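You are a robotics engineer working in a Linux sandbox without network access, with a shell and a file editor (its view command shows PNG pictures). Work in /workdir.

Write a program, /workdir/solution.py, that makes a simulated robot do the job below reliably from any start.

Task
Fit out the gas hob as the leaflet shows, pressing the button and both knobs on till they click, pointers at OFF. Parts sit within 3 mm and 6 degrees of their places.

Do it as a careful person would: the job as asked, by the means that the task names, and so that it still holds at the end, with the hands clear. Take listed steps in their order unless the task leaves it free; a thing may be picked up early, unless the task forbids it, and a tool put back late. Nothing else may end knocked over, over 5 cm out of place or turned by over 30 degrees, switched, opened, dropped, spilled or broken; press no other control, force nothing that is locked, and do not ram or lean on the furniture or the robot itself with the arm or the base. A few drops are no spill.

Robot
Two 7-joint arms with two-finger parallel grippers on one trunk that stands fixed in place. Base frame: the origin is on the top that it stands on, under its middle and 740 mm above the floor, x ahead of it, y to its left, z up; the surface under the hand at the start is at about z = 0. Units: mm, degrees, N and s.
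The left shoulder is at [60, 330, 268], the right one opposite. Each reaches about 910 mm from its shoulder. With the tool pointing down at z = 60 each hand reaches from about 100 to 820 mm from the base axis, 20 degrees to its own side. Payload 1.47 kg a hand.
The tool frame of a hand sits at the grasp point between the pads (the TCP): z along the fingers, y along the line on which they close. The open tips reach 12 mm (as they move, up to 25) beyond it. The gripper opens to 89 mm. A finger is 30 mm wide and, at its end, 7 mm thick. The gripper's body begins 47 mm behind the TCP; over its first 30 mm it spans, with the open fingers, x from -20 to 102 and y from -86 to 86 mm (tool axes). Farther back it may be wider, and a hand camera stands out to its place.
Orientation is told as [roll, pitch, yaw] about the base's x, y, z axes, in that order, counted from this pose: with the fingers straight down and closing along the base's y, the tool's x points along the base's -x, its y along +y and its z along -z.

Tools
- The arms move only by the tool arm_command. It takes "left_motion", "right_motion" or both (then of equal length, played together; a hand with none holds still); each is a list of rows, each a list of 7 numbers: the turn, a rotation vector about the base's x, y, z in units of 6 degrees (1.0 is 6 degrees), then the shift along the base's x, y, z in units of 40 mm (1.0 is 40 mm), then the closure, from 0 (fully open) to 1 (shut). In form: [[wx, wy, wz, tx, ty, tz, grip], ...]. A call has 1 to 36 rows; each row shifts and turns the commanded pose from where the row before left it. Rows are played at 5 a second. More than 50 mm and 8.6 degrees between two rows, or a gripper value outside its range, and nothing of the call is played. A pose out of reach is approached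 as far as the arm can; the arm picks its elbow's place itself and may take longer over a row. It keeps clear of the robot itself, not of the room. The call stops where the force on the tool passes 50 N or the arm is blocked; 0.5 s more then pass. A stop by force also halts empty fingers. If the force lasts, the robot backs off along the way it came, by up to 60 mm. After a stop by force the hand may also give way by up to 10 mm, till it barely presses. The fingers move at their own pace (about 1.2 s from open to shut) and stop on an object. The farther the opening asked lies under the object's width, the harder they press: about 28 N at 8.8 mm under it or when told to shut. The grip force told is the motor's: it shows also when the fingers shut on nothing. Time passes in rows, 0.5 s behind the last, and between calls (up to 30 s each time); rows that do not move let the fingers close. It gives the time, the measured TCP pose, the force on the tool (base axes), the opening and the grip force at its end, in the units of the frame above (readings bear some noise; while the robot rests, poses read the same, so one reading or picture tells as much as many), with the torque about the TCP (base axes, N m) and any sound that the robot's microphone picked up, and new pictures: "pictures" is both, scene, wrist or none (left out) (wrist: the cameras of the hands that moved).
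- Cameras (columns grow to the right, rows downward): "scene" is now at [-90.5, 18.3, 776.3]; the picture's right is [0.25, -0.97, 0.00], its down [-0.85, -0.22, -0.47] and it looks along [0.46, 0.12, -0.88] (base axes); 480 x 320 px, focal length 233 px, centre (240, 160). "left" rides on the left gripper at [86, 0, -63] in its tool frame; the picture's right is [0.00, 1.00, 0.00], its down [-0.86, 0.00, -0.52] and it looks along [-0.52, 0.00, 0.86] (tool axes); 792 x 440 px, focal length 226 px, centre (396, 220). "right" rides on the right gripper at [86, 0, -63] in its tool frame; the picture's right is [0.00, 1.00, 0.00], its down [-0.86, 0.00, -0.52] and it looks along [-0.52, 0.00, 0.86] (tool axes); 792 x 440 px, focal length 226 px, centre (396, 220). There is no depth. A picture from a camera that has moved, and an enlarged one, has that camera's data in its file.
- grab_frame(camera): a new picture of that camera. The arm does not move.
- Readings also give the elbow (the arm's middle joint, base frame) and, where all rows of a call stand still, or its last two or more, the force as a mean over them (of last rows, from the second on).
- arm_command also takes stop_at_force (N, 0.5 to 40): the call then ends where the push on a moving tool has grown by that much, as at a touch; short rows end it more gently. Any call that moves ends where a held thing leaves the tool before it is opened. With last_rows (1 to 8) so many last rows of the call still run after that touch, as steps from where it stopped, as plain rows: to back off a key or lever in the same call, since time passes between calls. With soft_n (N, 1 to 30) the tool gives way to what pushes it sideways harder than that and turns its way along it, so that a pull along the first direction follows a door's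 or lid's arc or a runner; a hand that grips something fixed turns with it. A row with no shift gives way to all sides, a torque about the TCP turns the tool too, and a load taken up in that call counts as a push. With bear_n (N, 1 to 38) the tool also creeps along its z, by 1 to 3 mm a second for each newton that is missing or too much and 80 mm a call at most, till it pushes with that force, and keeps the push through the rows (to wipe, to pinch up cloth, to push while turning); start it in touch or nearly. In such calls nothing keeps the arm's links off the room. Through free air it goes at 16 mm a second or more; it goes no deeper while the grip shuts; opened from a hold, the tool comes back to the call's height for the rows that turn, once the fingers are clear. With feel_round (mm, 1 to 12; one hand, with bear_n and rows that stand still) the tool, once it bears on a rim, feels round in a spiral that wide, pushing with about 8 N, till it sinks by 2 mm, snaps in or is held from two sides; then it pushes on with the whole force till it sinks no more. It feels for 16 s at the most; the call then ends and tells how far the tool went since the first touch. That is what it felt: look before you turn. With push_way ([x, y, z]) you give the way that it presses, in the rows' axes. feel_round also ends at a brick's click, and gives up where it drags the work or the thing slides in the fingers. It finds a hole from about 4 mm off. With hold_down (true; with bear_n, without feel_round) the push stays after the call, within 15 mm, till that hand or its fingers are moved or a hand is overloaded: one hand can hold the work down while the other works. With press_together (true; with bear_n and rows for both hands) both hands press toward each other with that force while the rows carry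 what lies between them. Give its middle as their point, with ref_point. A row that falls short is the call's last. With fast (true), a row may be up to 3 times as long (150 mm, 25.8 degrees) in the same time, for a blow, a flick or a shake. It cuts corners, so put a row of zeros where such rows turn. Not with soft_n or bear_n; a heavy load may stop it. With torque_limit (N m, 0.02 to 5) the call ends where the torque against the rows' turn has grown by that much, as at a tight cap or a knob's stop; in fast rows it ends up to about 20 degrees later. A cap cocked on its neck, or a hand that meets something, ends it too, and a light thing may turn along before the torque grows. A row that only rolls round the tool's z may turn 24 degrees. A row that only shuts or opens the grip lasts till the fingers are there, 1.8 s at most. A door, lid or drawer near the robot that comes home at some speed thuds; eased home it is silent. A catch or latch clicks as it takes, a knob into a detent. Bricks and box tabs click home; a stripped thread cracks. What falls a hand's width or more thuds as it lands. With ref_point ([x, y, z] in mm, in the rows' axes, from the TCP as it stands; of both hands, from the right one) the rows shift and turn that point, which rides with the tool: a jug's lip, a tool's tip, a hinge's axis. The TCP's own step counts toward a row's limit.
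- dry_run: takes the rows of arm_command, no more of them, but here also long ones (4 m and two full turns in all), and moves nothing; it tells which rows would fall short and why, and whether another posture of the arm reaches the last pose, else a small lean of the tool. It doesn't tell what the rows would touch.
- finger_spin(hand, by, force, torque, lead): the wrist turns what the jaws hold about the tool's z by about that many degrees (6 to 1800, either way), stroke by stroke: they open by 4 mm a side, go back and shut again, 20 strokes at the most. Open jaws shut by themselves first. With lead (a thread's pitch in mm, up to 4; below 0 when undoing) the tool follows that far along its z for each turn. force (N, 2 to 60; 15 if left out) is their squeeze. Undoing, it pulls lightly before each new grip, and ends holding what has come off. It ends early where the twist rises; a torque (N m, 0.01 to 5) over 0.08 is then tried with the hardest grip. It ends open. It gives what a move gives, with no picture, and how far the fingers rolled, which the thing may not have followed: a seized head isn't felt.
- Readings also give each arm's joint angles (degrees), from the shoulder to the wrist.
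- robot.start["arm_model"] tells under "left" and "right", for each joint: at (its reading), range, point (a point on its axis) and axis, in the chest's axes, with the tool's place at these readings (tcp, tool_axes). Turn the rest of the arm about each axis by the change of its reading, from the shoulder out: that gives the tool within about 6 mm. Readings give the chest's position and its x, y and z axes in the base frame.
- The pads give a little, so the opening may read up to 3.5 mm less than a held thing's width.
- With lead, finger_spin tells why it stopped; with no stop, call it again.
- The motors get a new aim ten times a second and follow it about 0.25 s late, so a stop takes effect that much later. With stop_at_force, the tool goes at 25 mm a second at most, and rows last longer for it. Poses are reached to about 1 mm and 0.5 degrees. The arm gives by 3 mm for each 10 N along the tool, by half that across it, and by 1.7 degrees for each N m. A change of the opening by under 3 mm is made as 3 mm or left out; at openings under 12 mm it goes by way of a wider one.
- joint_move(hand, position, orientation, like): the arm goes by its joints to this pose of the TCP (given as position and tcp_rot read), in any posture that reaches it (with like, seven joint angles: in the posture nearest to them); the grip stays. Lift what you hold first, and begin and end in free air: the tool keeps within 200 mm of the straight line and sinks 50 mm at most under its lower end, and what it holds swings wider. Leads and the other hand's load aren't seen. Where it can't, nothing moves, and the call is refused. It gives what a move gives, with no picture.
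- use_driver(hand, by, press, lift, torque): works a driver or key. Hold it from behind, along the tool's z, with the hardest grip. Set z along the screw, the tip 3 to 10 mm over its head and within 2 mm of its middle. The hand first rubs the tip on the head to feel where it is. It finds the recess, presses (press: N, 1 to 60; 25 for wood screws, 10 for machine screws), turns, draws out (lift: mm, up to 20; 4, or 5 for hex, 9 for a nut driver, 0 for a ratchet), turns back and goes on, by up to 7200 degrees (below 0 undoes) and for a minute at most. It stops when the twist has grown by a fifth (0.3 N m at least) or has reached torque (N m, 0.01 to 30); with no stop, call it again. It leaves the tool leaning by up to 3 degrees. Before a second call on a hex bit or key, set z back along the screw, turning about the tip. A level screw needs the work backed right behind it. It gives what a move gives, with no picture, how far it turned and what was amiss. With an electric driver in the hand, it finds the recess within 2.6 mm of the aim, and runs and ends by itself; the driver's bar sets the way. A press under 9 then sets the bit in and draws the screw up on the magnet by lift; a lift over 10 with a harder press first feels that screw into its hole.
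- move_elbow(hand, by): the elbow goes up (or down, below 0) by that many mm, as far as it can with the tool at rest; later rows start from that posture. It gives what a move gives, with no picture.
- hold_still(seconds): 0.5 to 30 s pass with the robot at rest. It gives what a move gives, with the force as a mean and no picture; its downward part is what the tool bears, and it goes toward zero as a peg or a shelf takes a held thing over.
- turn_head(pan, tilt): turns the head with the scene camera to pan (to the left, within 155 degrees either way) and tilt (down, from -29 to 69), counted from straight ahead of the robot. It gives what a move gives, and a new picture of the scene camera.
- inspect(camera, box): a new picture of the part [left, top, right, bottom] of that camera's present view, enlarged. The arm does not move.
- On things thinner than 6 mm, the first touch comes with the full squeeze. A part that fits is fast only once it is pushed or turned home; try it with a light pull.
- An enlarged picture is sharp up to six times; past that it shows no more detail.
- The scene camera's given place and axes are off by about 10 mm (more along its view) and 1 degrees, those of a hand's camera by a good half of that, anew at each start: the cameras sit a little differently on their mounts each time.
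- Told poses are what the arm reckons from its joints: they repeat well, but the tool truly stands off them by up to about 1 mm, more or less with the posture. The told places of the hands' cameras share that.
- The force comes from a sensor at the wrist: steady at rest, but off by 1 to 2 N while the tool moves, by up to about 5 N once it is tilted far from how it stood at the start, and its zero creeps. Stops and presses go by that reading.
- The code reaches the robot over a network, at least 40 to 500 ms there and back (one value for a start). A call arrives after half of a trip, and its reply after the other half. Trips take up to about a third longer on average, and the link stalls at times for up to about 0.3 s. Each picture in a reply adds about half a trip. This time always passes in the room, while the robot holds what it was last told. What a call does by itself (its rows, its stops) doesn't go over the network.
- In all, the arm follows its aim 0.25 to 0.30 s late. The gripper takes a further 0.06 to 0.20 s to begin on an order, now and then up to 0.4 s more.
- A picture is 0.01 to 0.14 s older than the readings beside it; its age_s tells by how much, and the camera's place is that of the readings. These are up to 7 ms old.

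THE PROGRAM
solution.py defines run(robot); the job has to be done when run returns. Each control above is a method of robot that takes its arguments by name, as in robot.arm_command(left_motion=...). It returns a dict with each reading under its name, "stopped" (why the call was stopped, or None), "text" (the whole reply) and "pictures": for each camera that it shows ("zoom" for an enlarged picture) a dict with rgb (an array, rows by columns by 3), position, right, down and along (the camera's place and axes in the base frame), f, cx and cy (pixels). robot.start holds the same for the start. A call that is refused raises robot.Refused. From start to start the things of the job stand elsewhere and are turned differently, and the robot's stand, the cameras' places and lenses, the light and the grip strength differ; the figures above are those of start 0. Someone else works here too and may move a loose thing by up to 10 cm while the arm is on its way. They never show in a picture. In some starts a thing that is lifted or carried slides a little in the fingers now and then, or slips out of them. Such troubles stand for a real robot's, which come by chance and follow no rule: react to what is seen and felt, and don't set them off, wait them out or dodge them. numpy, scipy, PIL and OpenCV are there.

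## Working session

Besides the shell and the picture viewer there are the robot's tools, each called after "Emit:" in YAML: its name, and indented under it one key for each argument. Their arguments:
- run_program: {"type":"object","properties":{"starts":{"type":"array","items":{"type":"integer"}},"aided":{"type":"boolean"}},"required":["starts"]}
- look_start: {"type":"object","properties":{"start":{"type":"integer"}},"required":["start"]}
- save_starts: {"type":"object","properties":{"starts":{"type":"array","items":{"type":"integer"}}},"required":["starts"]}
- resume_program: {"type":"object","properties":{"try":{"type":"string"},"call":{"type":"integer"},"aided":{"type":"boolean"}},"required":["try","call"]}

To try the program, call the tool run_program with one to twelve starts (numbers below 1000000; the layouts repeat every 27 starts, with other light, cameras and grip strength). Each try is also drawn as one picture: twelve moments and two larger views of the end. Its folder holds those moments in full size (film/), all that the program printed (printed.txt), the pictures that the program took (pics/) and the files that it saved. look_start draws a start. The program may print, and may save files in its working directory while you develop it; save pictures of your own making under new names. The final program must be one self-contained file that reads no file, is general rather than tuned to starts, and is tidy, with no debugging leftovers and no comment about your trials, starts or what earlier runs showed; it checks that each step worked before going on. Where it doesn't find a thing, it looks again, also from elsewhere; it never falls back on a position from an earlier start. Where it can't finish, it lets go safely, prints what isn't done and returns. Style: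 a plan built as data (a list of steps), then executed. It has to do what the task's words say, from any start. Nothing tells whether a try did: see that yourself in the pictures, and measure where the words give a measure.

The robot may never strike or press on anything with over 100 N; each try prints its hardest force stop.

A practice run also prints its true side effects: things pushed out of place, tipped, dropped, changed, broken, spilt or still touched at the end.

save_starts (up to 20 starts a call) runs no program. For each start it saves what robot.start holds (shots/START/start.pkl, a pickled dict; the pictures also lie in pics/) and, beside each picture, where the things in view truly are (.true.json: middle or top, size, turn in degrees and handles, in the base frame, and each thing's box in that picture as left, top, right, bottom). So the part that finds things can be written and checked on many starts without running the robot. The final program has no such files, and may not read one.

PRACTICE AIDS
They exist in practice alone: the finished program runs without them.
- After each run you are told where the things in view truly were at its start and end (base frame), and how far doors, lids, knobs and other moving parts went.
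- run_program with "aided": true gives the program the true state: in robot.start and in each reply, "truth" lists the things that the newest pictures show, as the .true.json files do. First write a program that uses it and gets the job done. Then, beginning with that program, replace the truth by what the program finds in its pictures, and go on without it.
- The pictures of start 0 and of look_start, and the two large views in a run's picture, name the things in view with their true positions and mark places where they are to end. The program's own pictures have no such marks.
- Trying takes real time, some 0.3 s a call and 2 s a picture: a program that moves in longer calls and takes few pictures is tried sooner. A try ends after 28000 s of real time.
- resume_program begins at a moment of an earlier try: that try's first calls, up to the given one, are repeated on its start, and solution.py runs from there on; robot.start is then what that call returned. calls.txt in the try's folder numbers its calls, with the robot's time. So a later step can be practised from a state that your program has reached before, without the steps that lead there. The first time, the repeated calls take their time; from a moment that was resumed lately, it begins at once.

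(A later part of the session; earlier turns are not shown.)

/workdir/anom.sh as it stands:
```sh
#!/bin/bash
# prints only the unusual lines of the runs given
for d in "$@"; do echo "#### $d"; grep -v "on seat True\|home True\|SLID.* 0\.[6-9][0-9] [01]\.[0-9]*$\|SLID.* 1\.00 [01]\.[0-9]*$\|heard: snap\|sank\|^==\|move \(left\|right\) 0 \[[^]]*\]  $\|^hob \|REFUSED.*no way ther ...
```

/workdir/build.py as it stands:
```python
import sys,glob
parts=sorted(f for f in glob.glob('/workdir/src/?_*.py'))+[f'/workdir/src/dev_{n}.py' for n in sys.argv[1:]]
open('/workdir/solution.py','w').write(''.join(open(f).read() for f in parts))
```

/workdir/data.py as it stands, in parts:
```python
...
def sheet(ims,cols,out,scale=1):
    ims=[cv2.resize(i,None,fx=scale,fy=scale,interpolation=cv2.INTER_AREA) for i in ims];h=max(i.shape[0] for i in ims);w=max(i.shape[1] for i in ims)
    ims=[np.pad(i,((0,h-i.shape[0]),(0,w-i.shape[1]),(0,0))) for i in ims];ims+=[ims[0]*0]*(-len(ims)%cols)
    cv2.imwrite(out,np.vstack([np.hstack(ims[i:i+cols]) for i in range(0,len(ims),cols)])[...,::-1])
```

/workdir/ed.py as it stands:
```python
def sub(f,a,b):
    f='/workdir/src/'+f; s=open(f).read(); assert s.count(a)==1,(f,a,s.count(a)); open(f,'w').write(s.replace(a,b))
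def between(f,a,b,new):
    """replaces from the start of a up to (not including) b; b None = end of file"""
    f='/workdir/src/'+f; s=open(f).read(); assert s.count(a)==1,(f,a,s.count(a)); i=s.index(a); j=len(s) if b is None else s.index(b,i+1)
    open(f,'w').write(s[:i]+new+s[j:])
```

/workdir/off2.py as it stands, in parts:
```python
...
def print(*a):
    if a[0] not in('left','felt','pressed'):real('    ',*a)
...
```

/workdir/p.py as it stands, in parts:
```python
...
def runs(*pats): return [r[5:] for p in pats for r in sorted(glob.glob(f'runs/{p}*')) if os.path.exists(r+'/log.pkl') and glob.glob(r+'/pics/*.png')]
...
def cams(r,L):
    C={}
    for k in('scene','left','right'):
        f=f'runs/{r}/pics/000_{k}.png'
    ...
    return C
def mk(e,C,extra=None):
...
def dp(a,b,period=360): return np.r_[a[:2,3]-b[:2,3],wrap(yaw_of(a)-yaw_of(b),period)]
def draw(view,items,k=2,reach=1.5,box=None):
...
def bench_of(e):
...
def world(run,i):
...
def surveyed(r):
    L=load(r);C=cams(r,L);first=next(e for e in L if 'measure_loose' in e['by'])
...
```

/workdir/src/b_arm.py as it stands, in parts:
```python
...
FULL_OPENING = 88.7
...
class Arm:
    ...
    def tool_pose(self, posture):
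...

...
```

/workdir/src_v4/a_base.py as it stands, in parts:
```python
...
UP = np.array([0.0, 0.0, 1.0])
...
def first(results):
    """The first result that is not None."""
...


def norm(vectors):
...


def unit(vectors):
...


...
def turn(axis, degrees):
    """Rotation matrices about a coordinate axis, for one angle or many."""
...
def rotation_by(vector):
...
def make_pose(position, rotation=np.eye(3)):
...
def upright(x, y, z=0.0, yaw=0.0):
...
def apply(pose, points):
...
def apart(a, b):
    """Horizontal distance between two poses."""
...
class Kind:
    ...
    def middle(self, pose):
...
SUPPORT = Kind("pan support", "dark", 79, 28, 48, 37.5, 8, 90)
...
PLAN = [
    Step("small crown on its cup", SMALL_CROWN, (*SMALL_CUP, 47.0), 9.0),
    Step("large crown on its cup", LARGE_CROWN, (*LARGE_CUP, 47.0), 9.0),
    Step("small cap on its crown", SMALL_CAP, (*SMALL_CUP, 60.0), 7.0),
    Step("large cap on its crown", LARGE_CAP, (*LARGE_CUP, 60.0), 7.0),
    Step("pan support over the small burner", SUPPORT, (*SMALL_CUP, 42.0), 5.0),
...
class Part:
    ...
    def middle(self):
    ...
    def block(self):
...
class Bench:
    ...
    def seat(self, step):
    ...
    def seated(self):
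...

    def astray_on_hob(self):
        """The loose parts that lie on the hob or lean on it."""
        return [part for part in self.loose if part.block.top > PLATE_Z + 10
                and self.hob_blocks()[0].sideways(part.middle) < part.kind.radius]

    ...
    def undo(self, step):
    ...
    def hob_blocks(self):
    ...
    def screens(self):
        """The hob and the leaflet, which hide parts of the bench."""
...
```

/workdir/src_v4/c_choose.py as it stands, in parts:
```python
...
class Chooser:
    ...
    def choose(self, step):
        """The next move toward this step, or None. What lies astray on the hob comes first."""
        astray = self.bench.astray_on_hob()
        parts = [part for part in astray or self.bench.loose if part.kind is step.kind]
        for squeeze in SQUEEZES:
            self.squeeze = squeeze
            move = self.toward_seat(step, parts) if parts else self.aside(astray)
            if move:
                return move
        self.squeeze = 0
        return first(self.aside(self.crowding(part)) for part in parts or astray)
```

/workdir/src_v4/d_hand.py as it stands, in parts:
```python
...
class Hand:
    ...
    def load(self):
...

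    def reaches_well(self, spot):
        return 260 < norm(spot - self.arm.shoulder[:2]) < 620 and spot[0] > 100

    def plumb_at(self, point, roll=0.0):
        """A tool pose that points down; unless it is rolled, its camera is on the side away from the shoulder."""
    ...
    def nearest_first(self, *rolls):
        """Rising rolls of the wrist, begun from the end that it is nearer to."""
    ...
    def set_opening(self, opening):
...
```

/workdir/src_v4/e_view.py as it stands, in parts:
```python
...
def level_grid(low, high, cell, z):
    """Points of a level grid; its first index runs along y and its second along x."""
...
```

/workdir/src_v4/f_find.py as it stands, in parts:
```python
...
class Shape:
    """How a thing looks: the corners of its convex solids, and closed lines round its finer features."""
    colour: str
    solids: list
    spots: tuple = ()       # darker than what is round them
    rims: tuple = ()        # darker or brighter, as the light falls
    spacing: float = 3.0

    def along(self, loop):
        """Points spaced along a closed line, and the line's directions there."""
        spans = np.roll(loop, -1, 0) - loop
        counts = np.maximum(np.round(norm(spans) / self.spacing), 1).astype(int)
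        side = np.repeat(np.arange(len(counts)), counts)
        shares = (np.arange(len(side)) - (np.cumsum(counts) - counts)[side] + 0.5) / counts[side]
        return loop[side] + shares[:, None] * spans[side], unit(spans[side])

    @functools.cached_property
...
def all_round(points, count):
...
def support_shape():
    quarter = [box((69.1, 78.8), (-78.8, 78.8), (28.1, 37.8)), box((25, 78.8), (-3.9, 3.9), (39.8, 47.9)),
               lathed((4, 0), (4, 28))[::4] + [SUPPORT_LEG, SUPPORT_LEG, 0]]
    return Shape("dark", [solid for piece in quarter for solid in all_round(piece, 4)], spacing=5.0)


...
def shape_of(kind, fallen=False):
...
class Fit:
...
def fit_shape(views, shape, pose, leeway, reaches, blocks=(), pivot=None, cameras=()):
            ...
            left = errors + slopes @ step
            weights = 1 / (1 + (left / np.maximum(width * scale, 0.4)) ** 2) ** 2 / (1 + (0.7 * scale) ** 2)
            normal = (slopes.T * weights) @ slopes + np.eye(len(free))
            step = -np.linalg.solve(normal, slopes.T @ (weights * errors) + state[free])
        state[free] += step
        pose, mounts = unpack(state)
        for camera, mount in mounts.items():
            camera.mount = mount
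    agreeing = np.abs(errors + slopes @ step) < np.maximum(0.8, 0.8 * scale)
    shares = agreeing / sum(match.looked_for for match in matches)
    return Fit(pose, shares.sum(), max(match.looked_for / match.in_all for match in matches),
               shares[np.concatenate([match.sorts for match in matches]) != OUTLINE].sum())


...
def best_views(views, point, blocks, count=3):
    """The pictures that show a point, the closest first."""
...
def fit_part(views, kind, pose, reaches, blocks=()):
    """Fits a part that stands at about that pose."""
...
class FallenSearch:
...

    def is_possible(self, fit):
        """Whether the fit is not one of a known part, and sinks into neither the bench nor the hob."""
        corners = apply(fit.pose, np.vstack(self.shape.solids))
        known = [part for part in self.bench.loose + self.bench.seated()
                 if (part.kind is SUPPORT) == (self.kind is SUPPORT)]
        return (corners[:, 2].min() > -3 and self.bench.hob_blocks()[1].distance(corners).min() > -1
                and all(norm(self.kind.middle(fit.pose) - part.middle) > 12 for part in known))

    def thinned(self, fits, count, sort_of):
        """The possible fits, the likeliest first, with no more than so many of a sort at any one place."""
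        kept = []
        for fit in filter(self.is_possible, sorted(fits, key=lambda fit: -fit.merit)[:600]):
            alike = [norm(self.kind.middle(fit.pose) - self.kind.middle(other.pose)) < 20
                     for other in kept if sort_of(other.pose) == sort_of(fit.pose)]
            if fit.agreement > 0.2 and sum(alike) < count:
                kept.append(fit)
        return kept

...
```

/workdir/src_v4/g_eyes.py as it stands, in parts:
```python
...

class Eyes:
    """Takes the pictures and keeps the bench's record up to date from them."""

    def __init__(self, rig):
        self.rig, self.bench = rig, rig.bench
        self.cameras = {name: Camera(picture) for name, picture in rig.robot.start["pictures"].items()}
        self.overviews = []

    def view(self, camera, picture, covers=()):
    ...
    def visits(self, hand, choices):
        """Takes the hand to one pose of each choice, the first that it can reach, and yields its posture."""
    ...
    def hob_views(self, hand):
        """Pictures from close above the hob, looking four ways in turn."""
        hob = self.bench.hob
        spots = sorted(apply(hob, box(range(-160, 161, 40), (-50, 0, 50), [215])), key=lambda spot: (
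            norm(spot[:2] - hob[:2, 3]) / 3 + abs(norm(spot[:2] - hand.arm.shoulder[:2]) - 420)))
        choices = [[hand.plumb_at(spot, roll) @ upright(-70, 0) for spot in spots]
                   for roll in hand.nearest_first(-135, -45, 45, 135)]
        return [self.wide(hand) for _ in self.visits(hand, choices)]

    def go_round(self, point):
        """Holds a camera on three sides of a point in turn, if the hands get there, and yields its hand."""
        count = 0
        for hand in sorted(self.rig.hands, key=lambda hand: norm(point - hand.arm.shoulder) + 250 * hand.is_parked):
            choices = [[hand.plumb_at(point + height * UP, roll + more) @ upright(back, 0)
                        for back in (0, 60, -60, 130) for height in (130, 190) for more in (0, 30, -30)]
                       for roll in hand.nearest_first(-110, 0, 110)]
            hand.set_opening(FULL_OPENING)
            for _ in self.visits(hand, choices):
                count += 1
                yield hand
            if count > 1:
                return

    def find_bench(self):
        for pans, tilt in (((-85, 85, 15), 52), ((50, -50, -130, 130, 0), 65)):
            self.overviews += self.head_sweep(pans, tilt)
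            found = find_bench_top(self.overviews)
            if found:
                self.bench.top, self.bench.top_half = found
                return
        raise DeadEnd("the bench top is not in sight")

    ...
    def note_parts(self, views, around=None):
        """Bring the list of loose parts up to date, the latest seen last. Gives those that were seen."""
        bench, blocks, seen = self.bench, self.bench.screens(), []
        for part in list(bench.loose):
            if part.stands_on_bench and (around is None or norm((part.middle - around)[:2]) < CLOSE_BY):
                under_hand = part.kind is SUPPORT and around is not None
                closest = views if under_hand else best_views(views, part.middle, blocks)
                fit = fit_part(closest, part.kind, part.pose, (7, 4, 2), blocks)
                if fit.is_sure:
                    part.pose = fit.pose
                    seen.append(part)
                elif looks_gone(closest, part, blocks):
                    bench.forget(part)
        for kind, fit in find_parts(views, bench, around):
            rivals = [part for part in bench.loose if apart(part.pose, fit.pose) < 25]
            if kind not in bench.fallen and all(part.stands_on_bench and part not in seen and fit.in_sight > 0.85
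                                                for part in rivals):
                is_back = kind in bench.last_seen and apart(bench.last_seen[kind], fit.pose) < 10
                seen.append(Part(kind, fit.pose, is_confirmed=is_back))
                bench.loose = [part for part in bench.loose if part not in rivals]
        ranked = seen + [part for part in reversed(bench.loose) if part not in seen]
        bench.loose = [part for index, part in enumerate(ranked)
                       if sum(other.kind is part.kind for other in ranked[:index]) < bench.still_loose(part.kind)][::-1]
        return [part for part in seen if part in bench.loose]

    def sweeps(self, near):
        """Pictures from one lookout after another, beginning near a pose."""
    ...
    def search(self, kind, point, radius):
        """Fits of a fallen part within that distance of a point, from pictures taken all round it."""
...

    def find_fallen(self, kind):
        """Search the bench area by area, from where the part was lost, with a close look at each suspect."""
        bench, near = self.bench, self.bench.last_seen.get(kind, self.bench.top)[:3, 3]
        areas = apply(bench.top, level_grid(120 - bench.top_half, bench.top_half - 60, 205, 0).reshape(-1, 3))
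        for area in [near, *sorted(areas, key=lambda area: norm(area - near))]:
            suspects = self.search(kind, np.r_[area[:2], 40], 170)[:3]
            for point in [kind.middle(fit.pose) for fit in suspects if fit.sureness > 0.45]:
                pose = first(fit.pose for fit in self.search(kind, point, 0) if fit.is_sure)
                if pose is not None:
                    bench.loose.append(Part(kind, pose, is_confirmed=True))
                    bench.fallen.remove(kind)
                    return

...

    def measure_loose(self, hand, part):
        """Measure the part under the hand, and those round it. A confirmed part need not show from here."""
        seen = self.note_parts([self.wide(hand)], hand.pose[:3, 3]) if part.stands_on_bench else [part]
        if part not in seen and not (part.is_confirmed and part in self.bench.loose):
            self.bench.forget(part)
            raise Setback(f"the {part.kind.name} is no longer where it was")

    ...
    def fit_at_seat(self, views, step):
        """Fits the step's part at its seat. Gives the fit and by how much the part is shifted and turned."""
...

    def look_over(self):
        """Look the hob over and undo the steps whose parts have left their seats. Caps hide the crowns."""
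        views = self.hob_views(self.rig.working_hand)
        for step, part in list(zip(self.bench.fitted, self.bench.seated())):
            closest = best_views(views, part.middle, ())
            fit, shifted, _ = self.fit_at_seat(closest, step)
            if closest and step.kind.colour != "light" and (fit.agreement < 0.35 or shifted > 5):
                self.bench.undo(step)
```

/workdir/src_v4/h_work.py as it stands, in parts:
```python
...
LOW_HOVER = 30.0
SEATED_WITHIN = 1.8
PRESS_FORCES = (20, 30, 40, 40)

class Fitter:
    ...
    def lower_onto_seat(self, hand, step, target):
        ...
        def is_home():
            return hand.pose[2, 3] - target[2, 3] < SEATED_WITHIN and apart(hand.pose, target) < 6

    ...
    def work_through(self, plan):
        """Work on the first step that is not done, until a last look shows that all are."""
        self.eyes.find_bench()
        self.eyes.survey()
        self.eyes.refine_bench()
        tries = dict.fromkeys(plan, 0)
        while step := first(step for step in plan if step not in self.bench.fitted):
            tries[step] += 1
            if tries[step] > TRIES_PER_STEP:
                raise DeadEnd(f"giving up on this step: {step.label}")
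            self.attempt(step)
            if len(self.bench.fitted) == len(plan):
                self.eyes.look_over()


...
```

```bash
cd /workdir; W=170 ./anom.sh runs/035_start38 | head -30;  W=150 ./anom.sh runs/035_start{24,28,31,33,40,42,46,50,53} | grep -v "scout\|real s\|fitted out" | sed 's/  */ /g' | head -70
```

```text
#### runs/035_start38
small crown on its cup: the small burner crown is no longer where it was
   CARRY edge 259.0 z 211.0 lean 46 len 511.0 of 244.0 legs 1
   move left 24 [791. 645.   8.] (array([636., 542.]), 0) 
   move left 33 [886. 430.  24.]  
   249 405.6 arm_command left [833.8, 460.2, 106.3] [0.1, 32.9, 149.0] w 0.0 stopped in row 5 (left hand): the held thing left the tool; the commanded pose is now the mea
pan support over the large burner: the pan support slipped out of the fingers
   scout [885. 429.] pic 68 0 0s
   scout [816. 449.] pic 71 3 -> [885. 429.  24.] t0 0.88 5s
   close [885. 429.] pic 71 0 0s
   scout [955. 298.] pic 71 0 0s
   scout [967. 588.] pic 71 0 0s
   scout [1106.  437.] pic 71 0 0s
   scout [665. 311.] pic 74 3 5s
   scout [678. 601.] pic 77 3 1s
   scout [804. 160.] pic 78 1 2s
   scout [829. 739.] pic 78 0 0s
   scout [527. 462.] pic 81 3 4s
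   scout [1119.  726.] pic 81 0 0s
   scout [1257.  575.] pic 81 0 0s
   scout [514. 173.] pic 84 3 9s
   scout [980. 877.] pic 84 0 0s
   scout [652.  21.] pic 86 2 2s
   scout [539. 752.] pic 89 3 1s
   scout [691. 890.] pic 89 0 0s
   scout [375. 324.] pic 92 3 10s
   scout [388. 613.] pic 95 3 3s
   scout [ 842. 1029.] pic 95 0 0s
   scout [237. 475.] pic 98 3 5s
   scout [363.  34.] pic 101 3 2s
#### runs/035_start24
 CARRY edge 160.0 z 261.0 lean 52 len 640.0 of 256.0 legs 1
 108 201.2 arm_command left [553.5, 337.9, 78.9] [-0.3, 0.4, 159.8] w 58.0 the left went: [-0.4, -2.2, 0.2]
 home False [1.2 1.3 2.7]
 SLID pic 34 [-0.1 0.5 0. ] tilt 0.1 0.59 0.80
 118 228.4 arm_command left [555.7, 339.6, 78.4] [0.3, -0.5, 155.9] w 58.0 the left went: [2.0, -0.2, -0.1]
 home False [ 2.4 -1.2 2.2]
 128 256.8 arm_command left [553.9, 340.2, 78.8] [0.1, 0.0, 158.6] w 58.0 the left went: [0.0, 0.1, 0.0]
 home False [-0.2 -1. 2.6]
large crown on its cup: the large burner crown does not go onto its seat
 move left 24 [865. 392. 24.] 
#### runs/035_start28
 74 151.8 arm_command left [350.6, 85.8, 79.8] [0.6, 1.1, -176.4] w 45.5 the left went: [-1.5, 1.1, -0.9]
 move left -12 [ 48. 438. 10.] (array([102., 652.]), 0) 
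 CARRY edge 243.0 z 214.0 lean 0 len 577.0 of 548.0 legs 2
 on seat False knob 1.5 mm 0.3 deg 0.82 1.00 pic 76
 CARRY edge 298.0 z 267.0 lean 18 len 723.0 of 518.0 legs 2
 312 529.9 arm_command left [383.2, -54.1, 93.8] [-0.1, 0.3, 133.7] w 0.0 stopped in row 23 (left hand): touch; 
#### runs/035_start31
 on seat False large burner crown 1.6 mm 0.0 deg 0.82 1.00 pic 32
 on seat False pan support 1.6 mm 0.2 deg 0.95 0.98 pic 56
 move left 12 [824. 486. 24.] 
 CARRY edge 265.0 z 211.0 lean 4 len 308.0 of 285.0 legs 2
 CARRY edge 273.0 z 257.0 lean 55 len 833.0 of 270.0 legs 1
 on seat False spark button 1.9 mm 0.0 deg 1.00 1.00 pic 91
#### runs/035_start33
 103 182.6 arm_command left [627.7, 396.7, 82.5] [0.1, 0.5, 145.7] w 57.9 the left went: [1.4, 0.1, -2.3]
 CARRY edge 178.0 z 275.0 lean 53 len 592.0 of 245.0 legs 1
large cap on its crown: the large burner cap is no longer where it was
 move left 12 [754. 653. 8.] (array([589., 650.]), 0) 
 move left 33 [936. 402. 24.] [-50. -4. 0.]
pan support over the large burner: the pan support is no longer where it was
 move left 33 [936. 402. 24.] [-50. -4. 0.]
 move left 33 [886. 399. 24.] 
 CARRY edge 295.0 z 221.0 lean 0 len 297.0 of 272.0 legs 3
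 on seat False knob 1.5 mm 0.4 deg 0.82 1.00 pic 85
 move left -24 [150. 357. 9.] (array([316., 431.]), 0) 
#### runs/035_start40
 78 150.0 arm_command left [331.3, 135.9, 80.1] [0.7, 1.5, 159.8] w 44.5 the left went: [-2.1, 1.7, -0.4]
 on seat False small burner crown 1.5 mm 0.0 deg 0.72 1.00 pic 24
 move left -24 [ 155. -288. 8.] (array([ 230., -208.]), 0) 
 155 253.2 arm_command left [214.3, 490.9, 32.3] [0.1, 0.2, -150.3] w 76.5 stopped in row 6 (left hand): touch; 
large cap on its crown: the fingers did not get hold of the large burner cap
 close [210. 441.] pic 52 3 -> [210. 441. 8.] t0 0.77 1s
 CARRY edge 271.0 z 251.0 lean 53 len 642.0 of 196.0 legs 1
 CARRY edge 293.0 z 225.0 lean 6 len 499.0 of 459.0 legs 2
 move left -12 [147. 400. 12.] (array([247., 527.]), 0) 
#### runs/035_start42
 on seat False small burner cap 1.7 mm 0.0 deg 0.98 1.00 pic 40
 CARRY edge 244.0 z 212.0 lean 0 len 496.0 of 407.0 legs 2
 3 pan support over the large burner: the pan support is no longer where it was
 CARRY edge 328.0 z 228.0 lean 0 len 545.0 of 491.0 legs 1
 on seat False pan support 1.7 mm 0.0 deg 0.86 0.82 pic 76
#### runs/035_start46
 move right -12 [134. 241. 8.] (array([281., 104.]), 0) 
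 move left 12 [835. 440. 24.] 
 CARRY edge 316.0 z 202.0 lean 2 len 378.0 of 358.0 legs 1
 CARRY edge 95.0 z 207.0 lean 18 len 369.0 of 330.0 legs 2
#### runs/035_start50
small crown on its cup: the small burner crown is no longer where it was
 move right -24 [ 52. 222. 10.] (array([131., 162.]), 0) 
 on seat False small burner crown 2.2 mm 0.0 deg 0.81 1.00 pic 30
 on seat False large burner crown 1.7 mm 0.0 deg 0.75 1.00 pic 38
 on seat False small burner cap 2.0 mm 0.0 deg 0.94 1.00 pic 46
 on seat False large burner cap 1.7 mm 0.0 deg 0.98 1.00 pic 54
 CARRY edge 238.0 z 205.0 lean 0 len 504.0 of 470.0 legs 3
 on seat False pan support 1.6 mm 0.3 deg 0.89 0.98 pic 70
 on seat False knob 1.8 mm 0.5 deg 0.82 1.00 pic 78
 on seat False knob 1.6 mm 0.3 deg 0.81 1.00 pic 79
 315 573.6 arm_command left [292.0, 8.4, 93.4] [0.2, 0.0, -3.0] w 0.0 stopped in row 20 (left hand): touch; 
```

```bash
cd /workdir && python3 - <<'E'
from ed import *
between('g_eyes.py','''    def go_round(self, point):''','''    def find_bench(''','''    def go_round(self, point):
        """Holds a camera on three sides of a point in turn, if the hands get there, and yields its hand."""
        count = 0
        for hand in sorted(self.rig.hands, key=lambda hand: hand.distance_to(point) + 250 * hand.is_parked):
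            hand.set_opening(FULL_OPENING)
            for _ in self.visits(hand, [viewpoints(hand, point, roll) for roll in hand.nearest_first(-110, 0, 110)]):
                count += 1
                yield hand
            if count > 1:
                return

''')
sub('g_eyes.py','''class Eyes:''','''def viewpoints(hand, point, roll):
    """Tool poses for a look at a point: plumb over it, or else slanting in from the shoulder's side."""
    rolls = (roll, roll + 30, roll - 30)
    for back, height, rolled in itertools.product((0, 60, -60, 130), (130, 190), rolls):
        yield hand.plumb_at(point + height * UP, rolled) @ upright(back, 0)
    hinge = turn(Z, roll / 4) @ unit(np.cross(point - hand.arm.shoulder, UP))
    for distance, slant, rolled in itertools.product((150, 230, 330), (25, 45), rolls):
        plumb = make_pose(-point) @ hand.plumb_at(point + distance * UP, rolled)
        yield make_pose(point, rotation_by(slant * hinge)) @ plumb


class Eyes:''')
sub('d_hand.py','''    def reaches_well(self, spot):
        return 260 < norm(spot - self.arm.shoulder[:2]) < 620 and spot[0] > 100
''','''    def distance_to(self, point):
        """On the level, from the shoulder."""
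        return norm(point[:2] - self.arm.shoulder[:2])

    def reaches_well(self, spot):
        return 260 < self.distance_to(spot) < 620 and spot[0] > 100
''')
sub('g_eyes.py','''abs(norm(spot[:2] - hand.arm.shoulder[:2]) - 420)''','''abs(hand.distance_to(spot) - 420)''')
sub('g_eyes.py','''        for area in [near, *sorted''','''        areas = [area for area in areas if min(hand.distance_to(area) for hand in self.rig.hands) < 1050]
        for area in [near, *sorted''')
sub('h_work.py','''SEATED_WITHIN = 1.8
''','')
sub('h_work.py','''< SEATED_WITHIN and''','''< 0.42 * step.lead and''')
E
sed -n '/== pan support over the large/,/== rear/p' runs/035_start42/out.txt | cut -c1-120
cat > x.py <<'E'
from p import *
ims=[]
for r in('035_start42','035_start33','033_start6'):
    L=load(r);C=cams(r,L)
    for i,e in enumerate(L[:-1]):
        if 'measure_loose' in e['by'] and 'support' in e['step'] and 'spin' in L[i+1]['by']:
            C[e['camera']].mount=e['mount'];v=mk(e,C);b=bench_of(e)
            p=min((p for p in b.loose if p.kind is SUPPORT),key=lambda p:apart(p.pose,e['tool']))
            f=fit_part([v],SUPPORT,p.pose,(7,4,2),b.screens());print(r,i,f.agreement,f.in_sight,dp(f.pose,p.pose),e['tool'][:3,3])
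            ims.append(draw(v,[(shape_of(SUPPORT),p.pose)],2)[100:880,340:1240])
sheet(ims[:6],3,'v/a.png',.5)
E
python3 x.py
```

```text
== pan support over the large burner call 178 t 246.1 pic 57
   move left 0 [ 439. -224.   24.]  
pan support over the large burner: the pan support is no longer where it was
   move left 0 [ 439. -224.   24.]  
pan support over the large burner: the pan support is no longer where it was
   move left 0 [ 392. -194.   24.]  
pan support over the large burner: the pan support is no longer where it was
   move left 0 [ 385. -188.   24.]  
   CARRY edge 328.0 z 228.0 lean 0 len 545.0 of 491.0 legs 1
   home True [ 1.  -0.1 -1.1]
   on seat False pan support 1.7 mm 0.0 deg 0.86 0.82 pic 76
== rear knob, pointer at OFF call 233 t 325.2 pic 77
035_start42 58 0.5690376569037656 0.746875 [ 0.37 -0.17  0.04] [ 470.8 -198.    91.9]
035_start42 65 0.4795081967213115 0.7625 [-0.18  0.72 -0.02] [ 416.9 -161.8   92.7]
035_start33 64 0.527972027972028 0.9565217391304348 [-0.27  0.35  0.01] [844.7 386.5  79.1]
033_start6 73 0.5821917808219178 0.9573770491803278 [-0.03  0.06 -0.12] [842.3 386.9  79.1]
```

View /workdir/v/a.png

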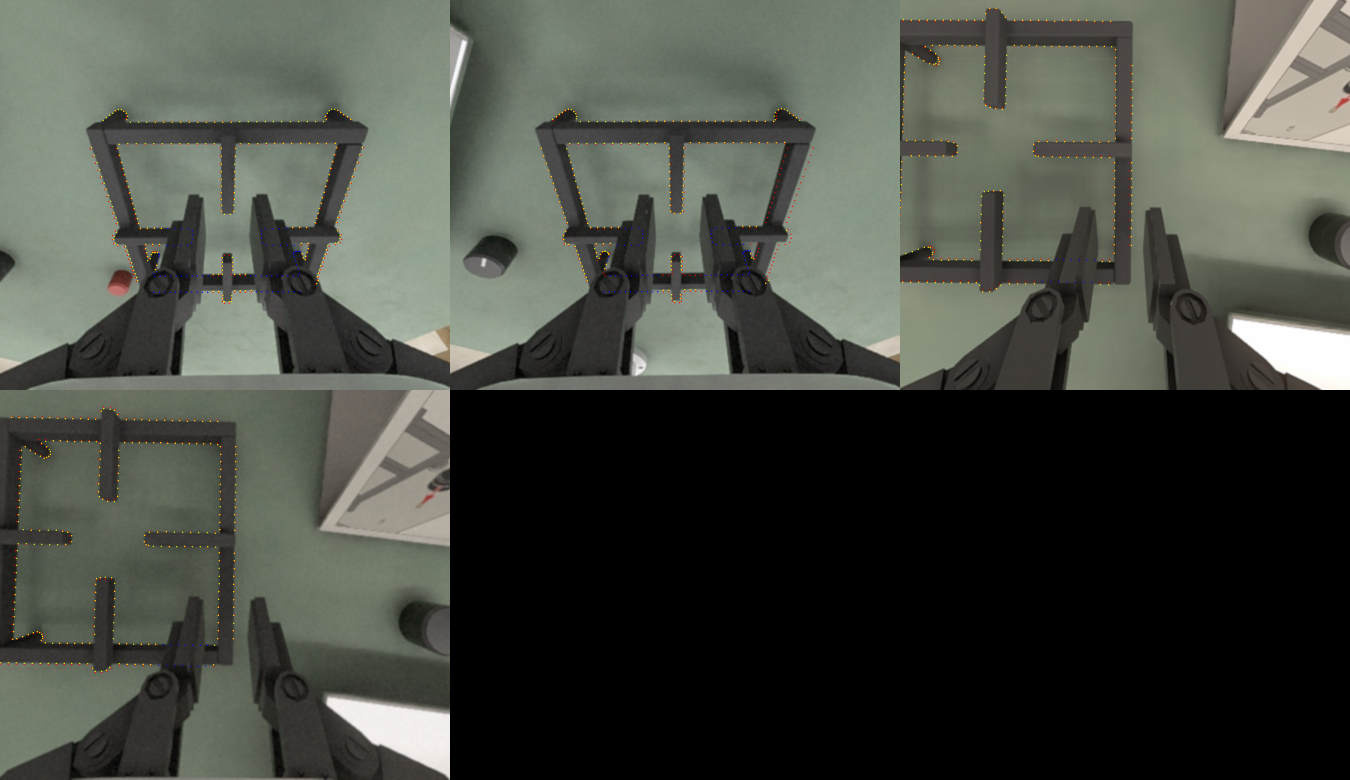

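```bash
cd /workdir && python3 - <<'E'
from ed import *
sub('f_find.py','''    spacing: float = 3.0
''','''    spacing: float = 3.0
    tolerance: float = 0.8  # an edge that is found this near to its place counts as agreeing
''')
sub('f_find.py','''for solid in all_round(piece, 4)], spacing=5.0)''','''for solid in all_round(piece, 4)], spacing=5, tolerance=1.5)''')
sub('f_find.py','''np.maximum(0.8, 0.8 * scale)''','''np.maximum(0.8, shape.tolerance * scale)''')
E
python3 x.py; python3 ev5.py support 027 033 035 | cut -c1-110 | head -8;  python3 ev3.py 031 034
cat > x.py <<'E'
from p import *
b,rig,ch=world('035_start38',68)
for pt in([885,429,40],[1000,450,40],[829,739,40],[955,298,40],[804,160,40],[60,230,40],[90,0,40],[150,330,40]):
  for h in rig.hands:
    t=time.time();Q=[first(map(h.posture_for,viewpoints(h,np.array(pt,float),r))) for r in(-110,0,110)]
    print(pt,h.side,[None if q is None else h.arm.tool_pose(q)[:3,3].round().astype(int).tolist() for q in Q],round(time.time()-t,1))
E
python3 x.py
```

```text
035_start42 58 0.8870292887029286 0.746875 [ 0.37 -0.17  0.04] [ 470.8 -198.    91.9]
035_start42 65 0.7663934426229508 0.7625 [-0.18  0.72 -0.02] [ 416.9 -161.8   92.7]
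035_start33 64 0.7937062937062938 0.9565217391304348 [-0.27  0.35  0.01] [844.7 386.5  79.1]
033_start6 73 0.8424657534246576 0.9573770491803278 [-0.03  0.06 -0.12] [842.3 386.9  79.1]
pan support 191 sure pct [0.16 0.81 0.96] first [-0.   0.1  0. ] [0.2 0.4 0. ] later [2.99 0.85 2.51]
027_start1 57 pan support fit False [ 1.7 -1.2  4.1] dt 3.5 sure 0.96
027_start1 59 pan support fit False [-0.1  0.8 -1.3] dt 0.1 sure 0.98
027_start1 74 pan support fit False [ 4.3 -0.2  5. ] dt 6.4 sure 0.90
027_start16 69 pan support fit False [-0.8 -1.4  0.9] dt 0.9 sure 0.95
027_start17 53 pan support fit False [2.5 0.4 3.1] dt 3.5 sure 0.97
027_start19 72 pan support take False [-3.  -0.   1.8] dt 3.3 sure 1.00
033_start22 66 pan support fit False [ 4.8 -0.1  7. ] dt 6.9 sure 0.97
031_start4 51 small burner cap sure 0.62 sight 1.00 tilt 172 / 172 [-0. -0. -1.] 0.9s
034_start0 46 small burner cap sure 0.64 sight 0.77 tilt 2 / 0 [ 0. -1.  0.] 2.4s
034_start0 67 large burner cap sure 0.59 sight 0.81 tilt 1 / 0 [ 0. -0.  0.] 2.7s
49 cases
[885, 429, 40] left [[826, 451, 176], [822, 421, 176], [833, 393, 176]] 0.0
[885, 429, 40] right [None, None, None] 0.1
[1000, 450, 40] left [[900, 487, 146], [895, 437, 146], [913, 389, 146]] 0.0
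[1000, 450, 40] right [None, None, None] 0.1
[829, 739, 40] left [[723, 738, 146], [773, 709, 176], [769, 652, 146]] 0.0
[829, 739, 40] right [None, None, None] 0.1
[955, 298, 40] left [[863, 350, 146], [792, 304, 203], [744, 198, 273]] 0.1
[955, 298, 40] right [None, None, None] 0.1
[804, 160, 40] left [[730, 223, 248], [709, 182, 248], [726, 264, 170]] 0.1
[804, 160, 40] right [[642, 143, 203], [688, 83, 339], None] 0.1
[60, 230, 40] left [[-68, 207, 170], [60, 170, 170], [188, 207, 170]] 0.2
[60, 230, 40] right [[182, 186, 170], [60, 167, 176], [-62, 186, 170]] 0.2
[90, 0, 40] left [[90, 0, 170], [90, 0, 170], [90, 0, 170]] 0.0
[90, 0, 40] right [[90, 0, 170], [90, 0, 170], [90, 0, 170]] 0.0
[150, 330, 40] left [[173, 202, 170], [210, 330, 230], [172, 458, 170]] 0.2
[150, 330, 40] right [[265, 269, 170], [128, 169, 203], [186, 230, 146]] 0.2
```

```bash
cd /workdir && python3 - <<'E'
from ed import *
between('f_find.py','''    def is_possible(self, fit):''','''    def thinned(''','''    def is_possible(self, fit):
        """Whether the fit is not one of a known part, and sinks into neither the bench nor the hob."""
        corners = apply(fit.pose, np.vstack(self.shape.solids))
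        known = [part for part in self.bench.loose + self.bench.seated()
                 if (part.kind is SUPPORT) == (self.kind is SUPPORT)]
        return (corners[:, 2].min() > -3 and self.bench.hob_blocks()[1].distance(corners).min() > -1
                and all(norm(self.kind.middle(fit.pose) - part.middle) > 12 for part in known)
                and all(part.block.distance(corners).min() > -6
                        for part in self.bench.seated() if part.kind is not SUPPORT))

''')
between('g_eyes.py','''    def find_fallen(self, kind):''','''    def measure_loose(''','''    def close_looks(self, kind):
        """Search the bench area by area, from where a part was lost, and yield a close fit of each suspect."""
        bench, near = self.bench, self.bench.last_seen.get(kind, self.bench.top)[:3, 3]
        areas = apply(bench.top, level_grid(120 - bench.top_half, bench.top_half - 60, 205, 0).reshape(-1, 3))
        areas = [area for area in areas if min(hand.distance_to(area) for hand in self.rig.hands) < 1050]
        for area in [near, *sorted(areas, key=lambda area: norm(area - near))]:
            for suspect in self.search(kind, np.r_[area[:2], 40], 170)[:3]:
                if suspect.sureness > 0.45:
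                    yield from self.search(kind, kind.middle(suspect.pose), 0)[:1]

    def find_fallen(self, kind):
        """Note the first sure fit of a fallen part, or else the best of the fair ones."""
        best = Fit(None, 0.5, 1.0)
        for fit in self.close_looks(kind):
            best = max(best, fit, key=lambda fit: fit.sureness)
            if best.is_sure:
                break
        if best.pose is not None:
            self.bench.loose.append(Part(kind, best.pose, is_confirmed=True))

    def look_for(self, kind):
        """Look for all parts that fell, and on until a loose part of this kind is known. Tells whether one is."""
        def known():
            return any(part.kind is kind for part in self.bench.loose)

        for fallen in sorted(self.bench.fallen, key=lambda fallen: -fallen.radius):
            self.find_fallen(fallen)
            self.bench.fallen.remove(fallen)
        if not known():
            for views in self.sweeps(self.bench.last_seen.get(kind, self.bench.top)):
                self.note_parts(views)
                if known():
                    break
        return known()

''')
between('g_eyes.py','''    def look_over(self):''',None,'''    def look_over(self):
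        """Look the hob over and undo the steps whose parts have left their seats. A cap hides its crown."""
        views = self.hob_views(self.rig.working_hand)
        for step, part in list(zip(self.bench.fitted, self.bench.seated()))[::-1]:
            closest = best_views(views, part.middle, ())
            if closest and all(cover.kind is SUPPORT for cover in self.bench.covering(step)):
                fit, shifted, _ = self.fit_at_seat(closest, step)
                if fit.agreement < 0.35 or shifted > 5:
                    self.bench.undo(step)

''')
sub('a_base.py','''    def astray_on_hob(self):''','''    def covering(self, step):
        """The seated parts that come over a step's seat, the uppermost first."""
        return [Part(later.kind, self.seat(later)) for later in PLAN[:PLAN.index(step):-1]
                if later in self.fitted and later.seat[:2] == step.seat[:2]]

    def astray_on_hob(self):''')
sub('c_choose.py','''        """The next move toward this step, or None. What lies astray on the hob comes first."""
        astray = self.bench.astray_on_hob()
''','''        """The next move toward this step, or None. What lies astray on the hob or over the seat comes first."""
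        astray = self.bench.covering(step)[:1] or self.bench.astray_on_hob()
''')
sub('h_work.py','''            if len(self.bench.fitted) == len(plan):''','''            if len(self.bench.fitted) == len(plan) or tries[step] % 5 == 0:''')
sub('g_eyes.py','''            if kind not in bench.fallen and all(part.stands_on_bench and part not in seen and fit.in_sight > 0.85
                                                for part in rivals):''','''            if all(part.stands_on_bench and part not in seen and fit.in_sight > 0.85 for part in rivals):''')
E
grep -n "fallen" src/?_*.py | grep -v "def \|\"\"\"" | cut -c1-150
cat > x.py <<'E'
from p import *
# look_over on crowns: use measure_hob-free proxies: final pictures only show caps; print margins of the final look
A={}
for r in runs('027','033','035'):
    L,C,b0,SV=surveyed(r);E=[e for e in L if 'look_over' in e['by']]
    if not E:continue
    b=bench_of(E[-1]);V=[mk(e,C) for e in E]
    for step,part in zip(b.fitted,b.seated()):
        if step.kind.colour=='light':continue
        cl=best_views(V,part.middle,());f=fit_part(cl,step.kind,part.pose,(8,5,3,1.5));A.setdefault(step.kind.name,[]).append((f.agreement,apart(f.pose,part.pose),len(cl)))
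for k,v in A.items():v=np.array(v);print(k,len(v),np.sort(v[:,0])[:3],np.sort(v[:,1])[-3:],v[:,2].min())
E
python3 x.py
```

```text
src/a_base.py:271:    fallen: set = field(default_factory=set)        # the kinds of which a missing part may lie any way up
src/a_base.py:324:        self.fallen.add(part.kind)
src/f_find.py:117:    if not fallen:
src/f_find.py:135:                     [POINTER] if fallen else ())
src/f_find.py:138:                     [circle((0, 0), 10.7, 16), circle((0, 0), 8.7, 18), underneath(10.9, 0)] if fallen else ())
src/f_find.py:139:    return crown_shape(kind.radius, fallen) if kind.colour == "light" else cap_shape(kind.radius)
src/f_find.py:414:        self.shape, self.blocks = shape_of(self.kind, fallen=True), self.bench.screens()
src/g_eyes.py:193:        for fallen in sorted(self.bench.fallen, key=lambda fallen: -fallen.radius):
src/g_eyes.py:194:            self.find_fallen(fallen)
src/g_eyes.py:195:            self.bench.fallen.remove(fallen)
src/h_work.py:173:            self.bench.fallen.add(step.kind)
small burner cap 22 [0.72 0.77 0.77] [1.91 2.28 3.14] 2.0
large burner cap 22 [0.56 0.56 0.61] [1.87 2.08 2.35] 1.0
pan support 44 [0.77 0.78 0.8 ] [1.92 2.08 2.21] 1.0
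knob 44 [0.56 0.58 0.59] [2.19 2.69 2.74] 1.0
spark button 22 [0.63 0.67 0.82] [1.7 2.  2.7] 2.0
```

```bash
cd /workdir && python3 build.py log && python3 -c "import solution" && cat > ok.py <<'E'
import sys,re,glob,math
# one line per try: calls, side notes
for d in sys.argv[1:]:
    t=open(d+'/out.txt').read()
    ev=[l.split(': ',1)[1] for l in t.splitlines() if re.match(r'^[a-z][^:]*: the ',l)]
    print(d[5:], 'DONE' if 'fitted out' in t else 'NOT DONE', t.count('heard: snap'),'snaps', '|', '; '.join(e.replace('the ','').replace('burner ','').replace(' out of fingers','').replace('is no longer where it was','gone') for e in ev)[:300])
E
```

```text
(no output)
```

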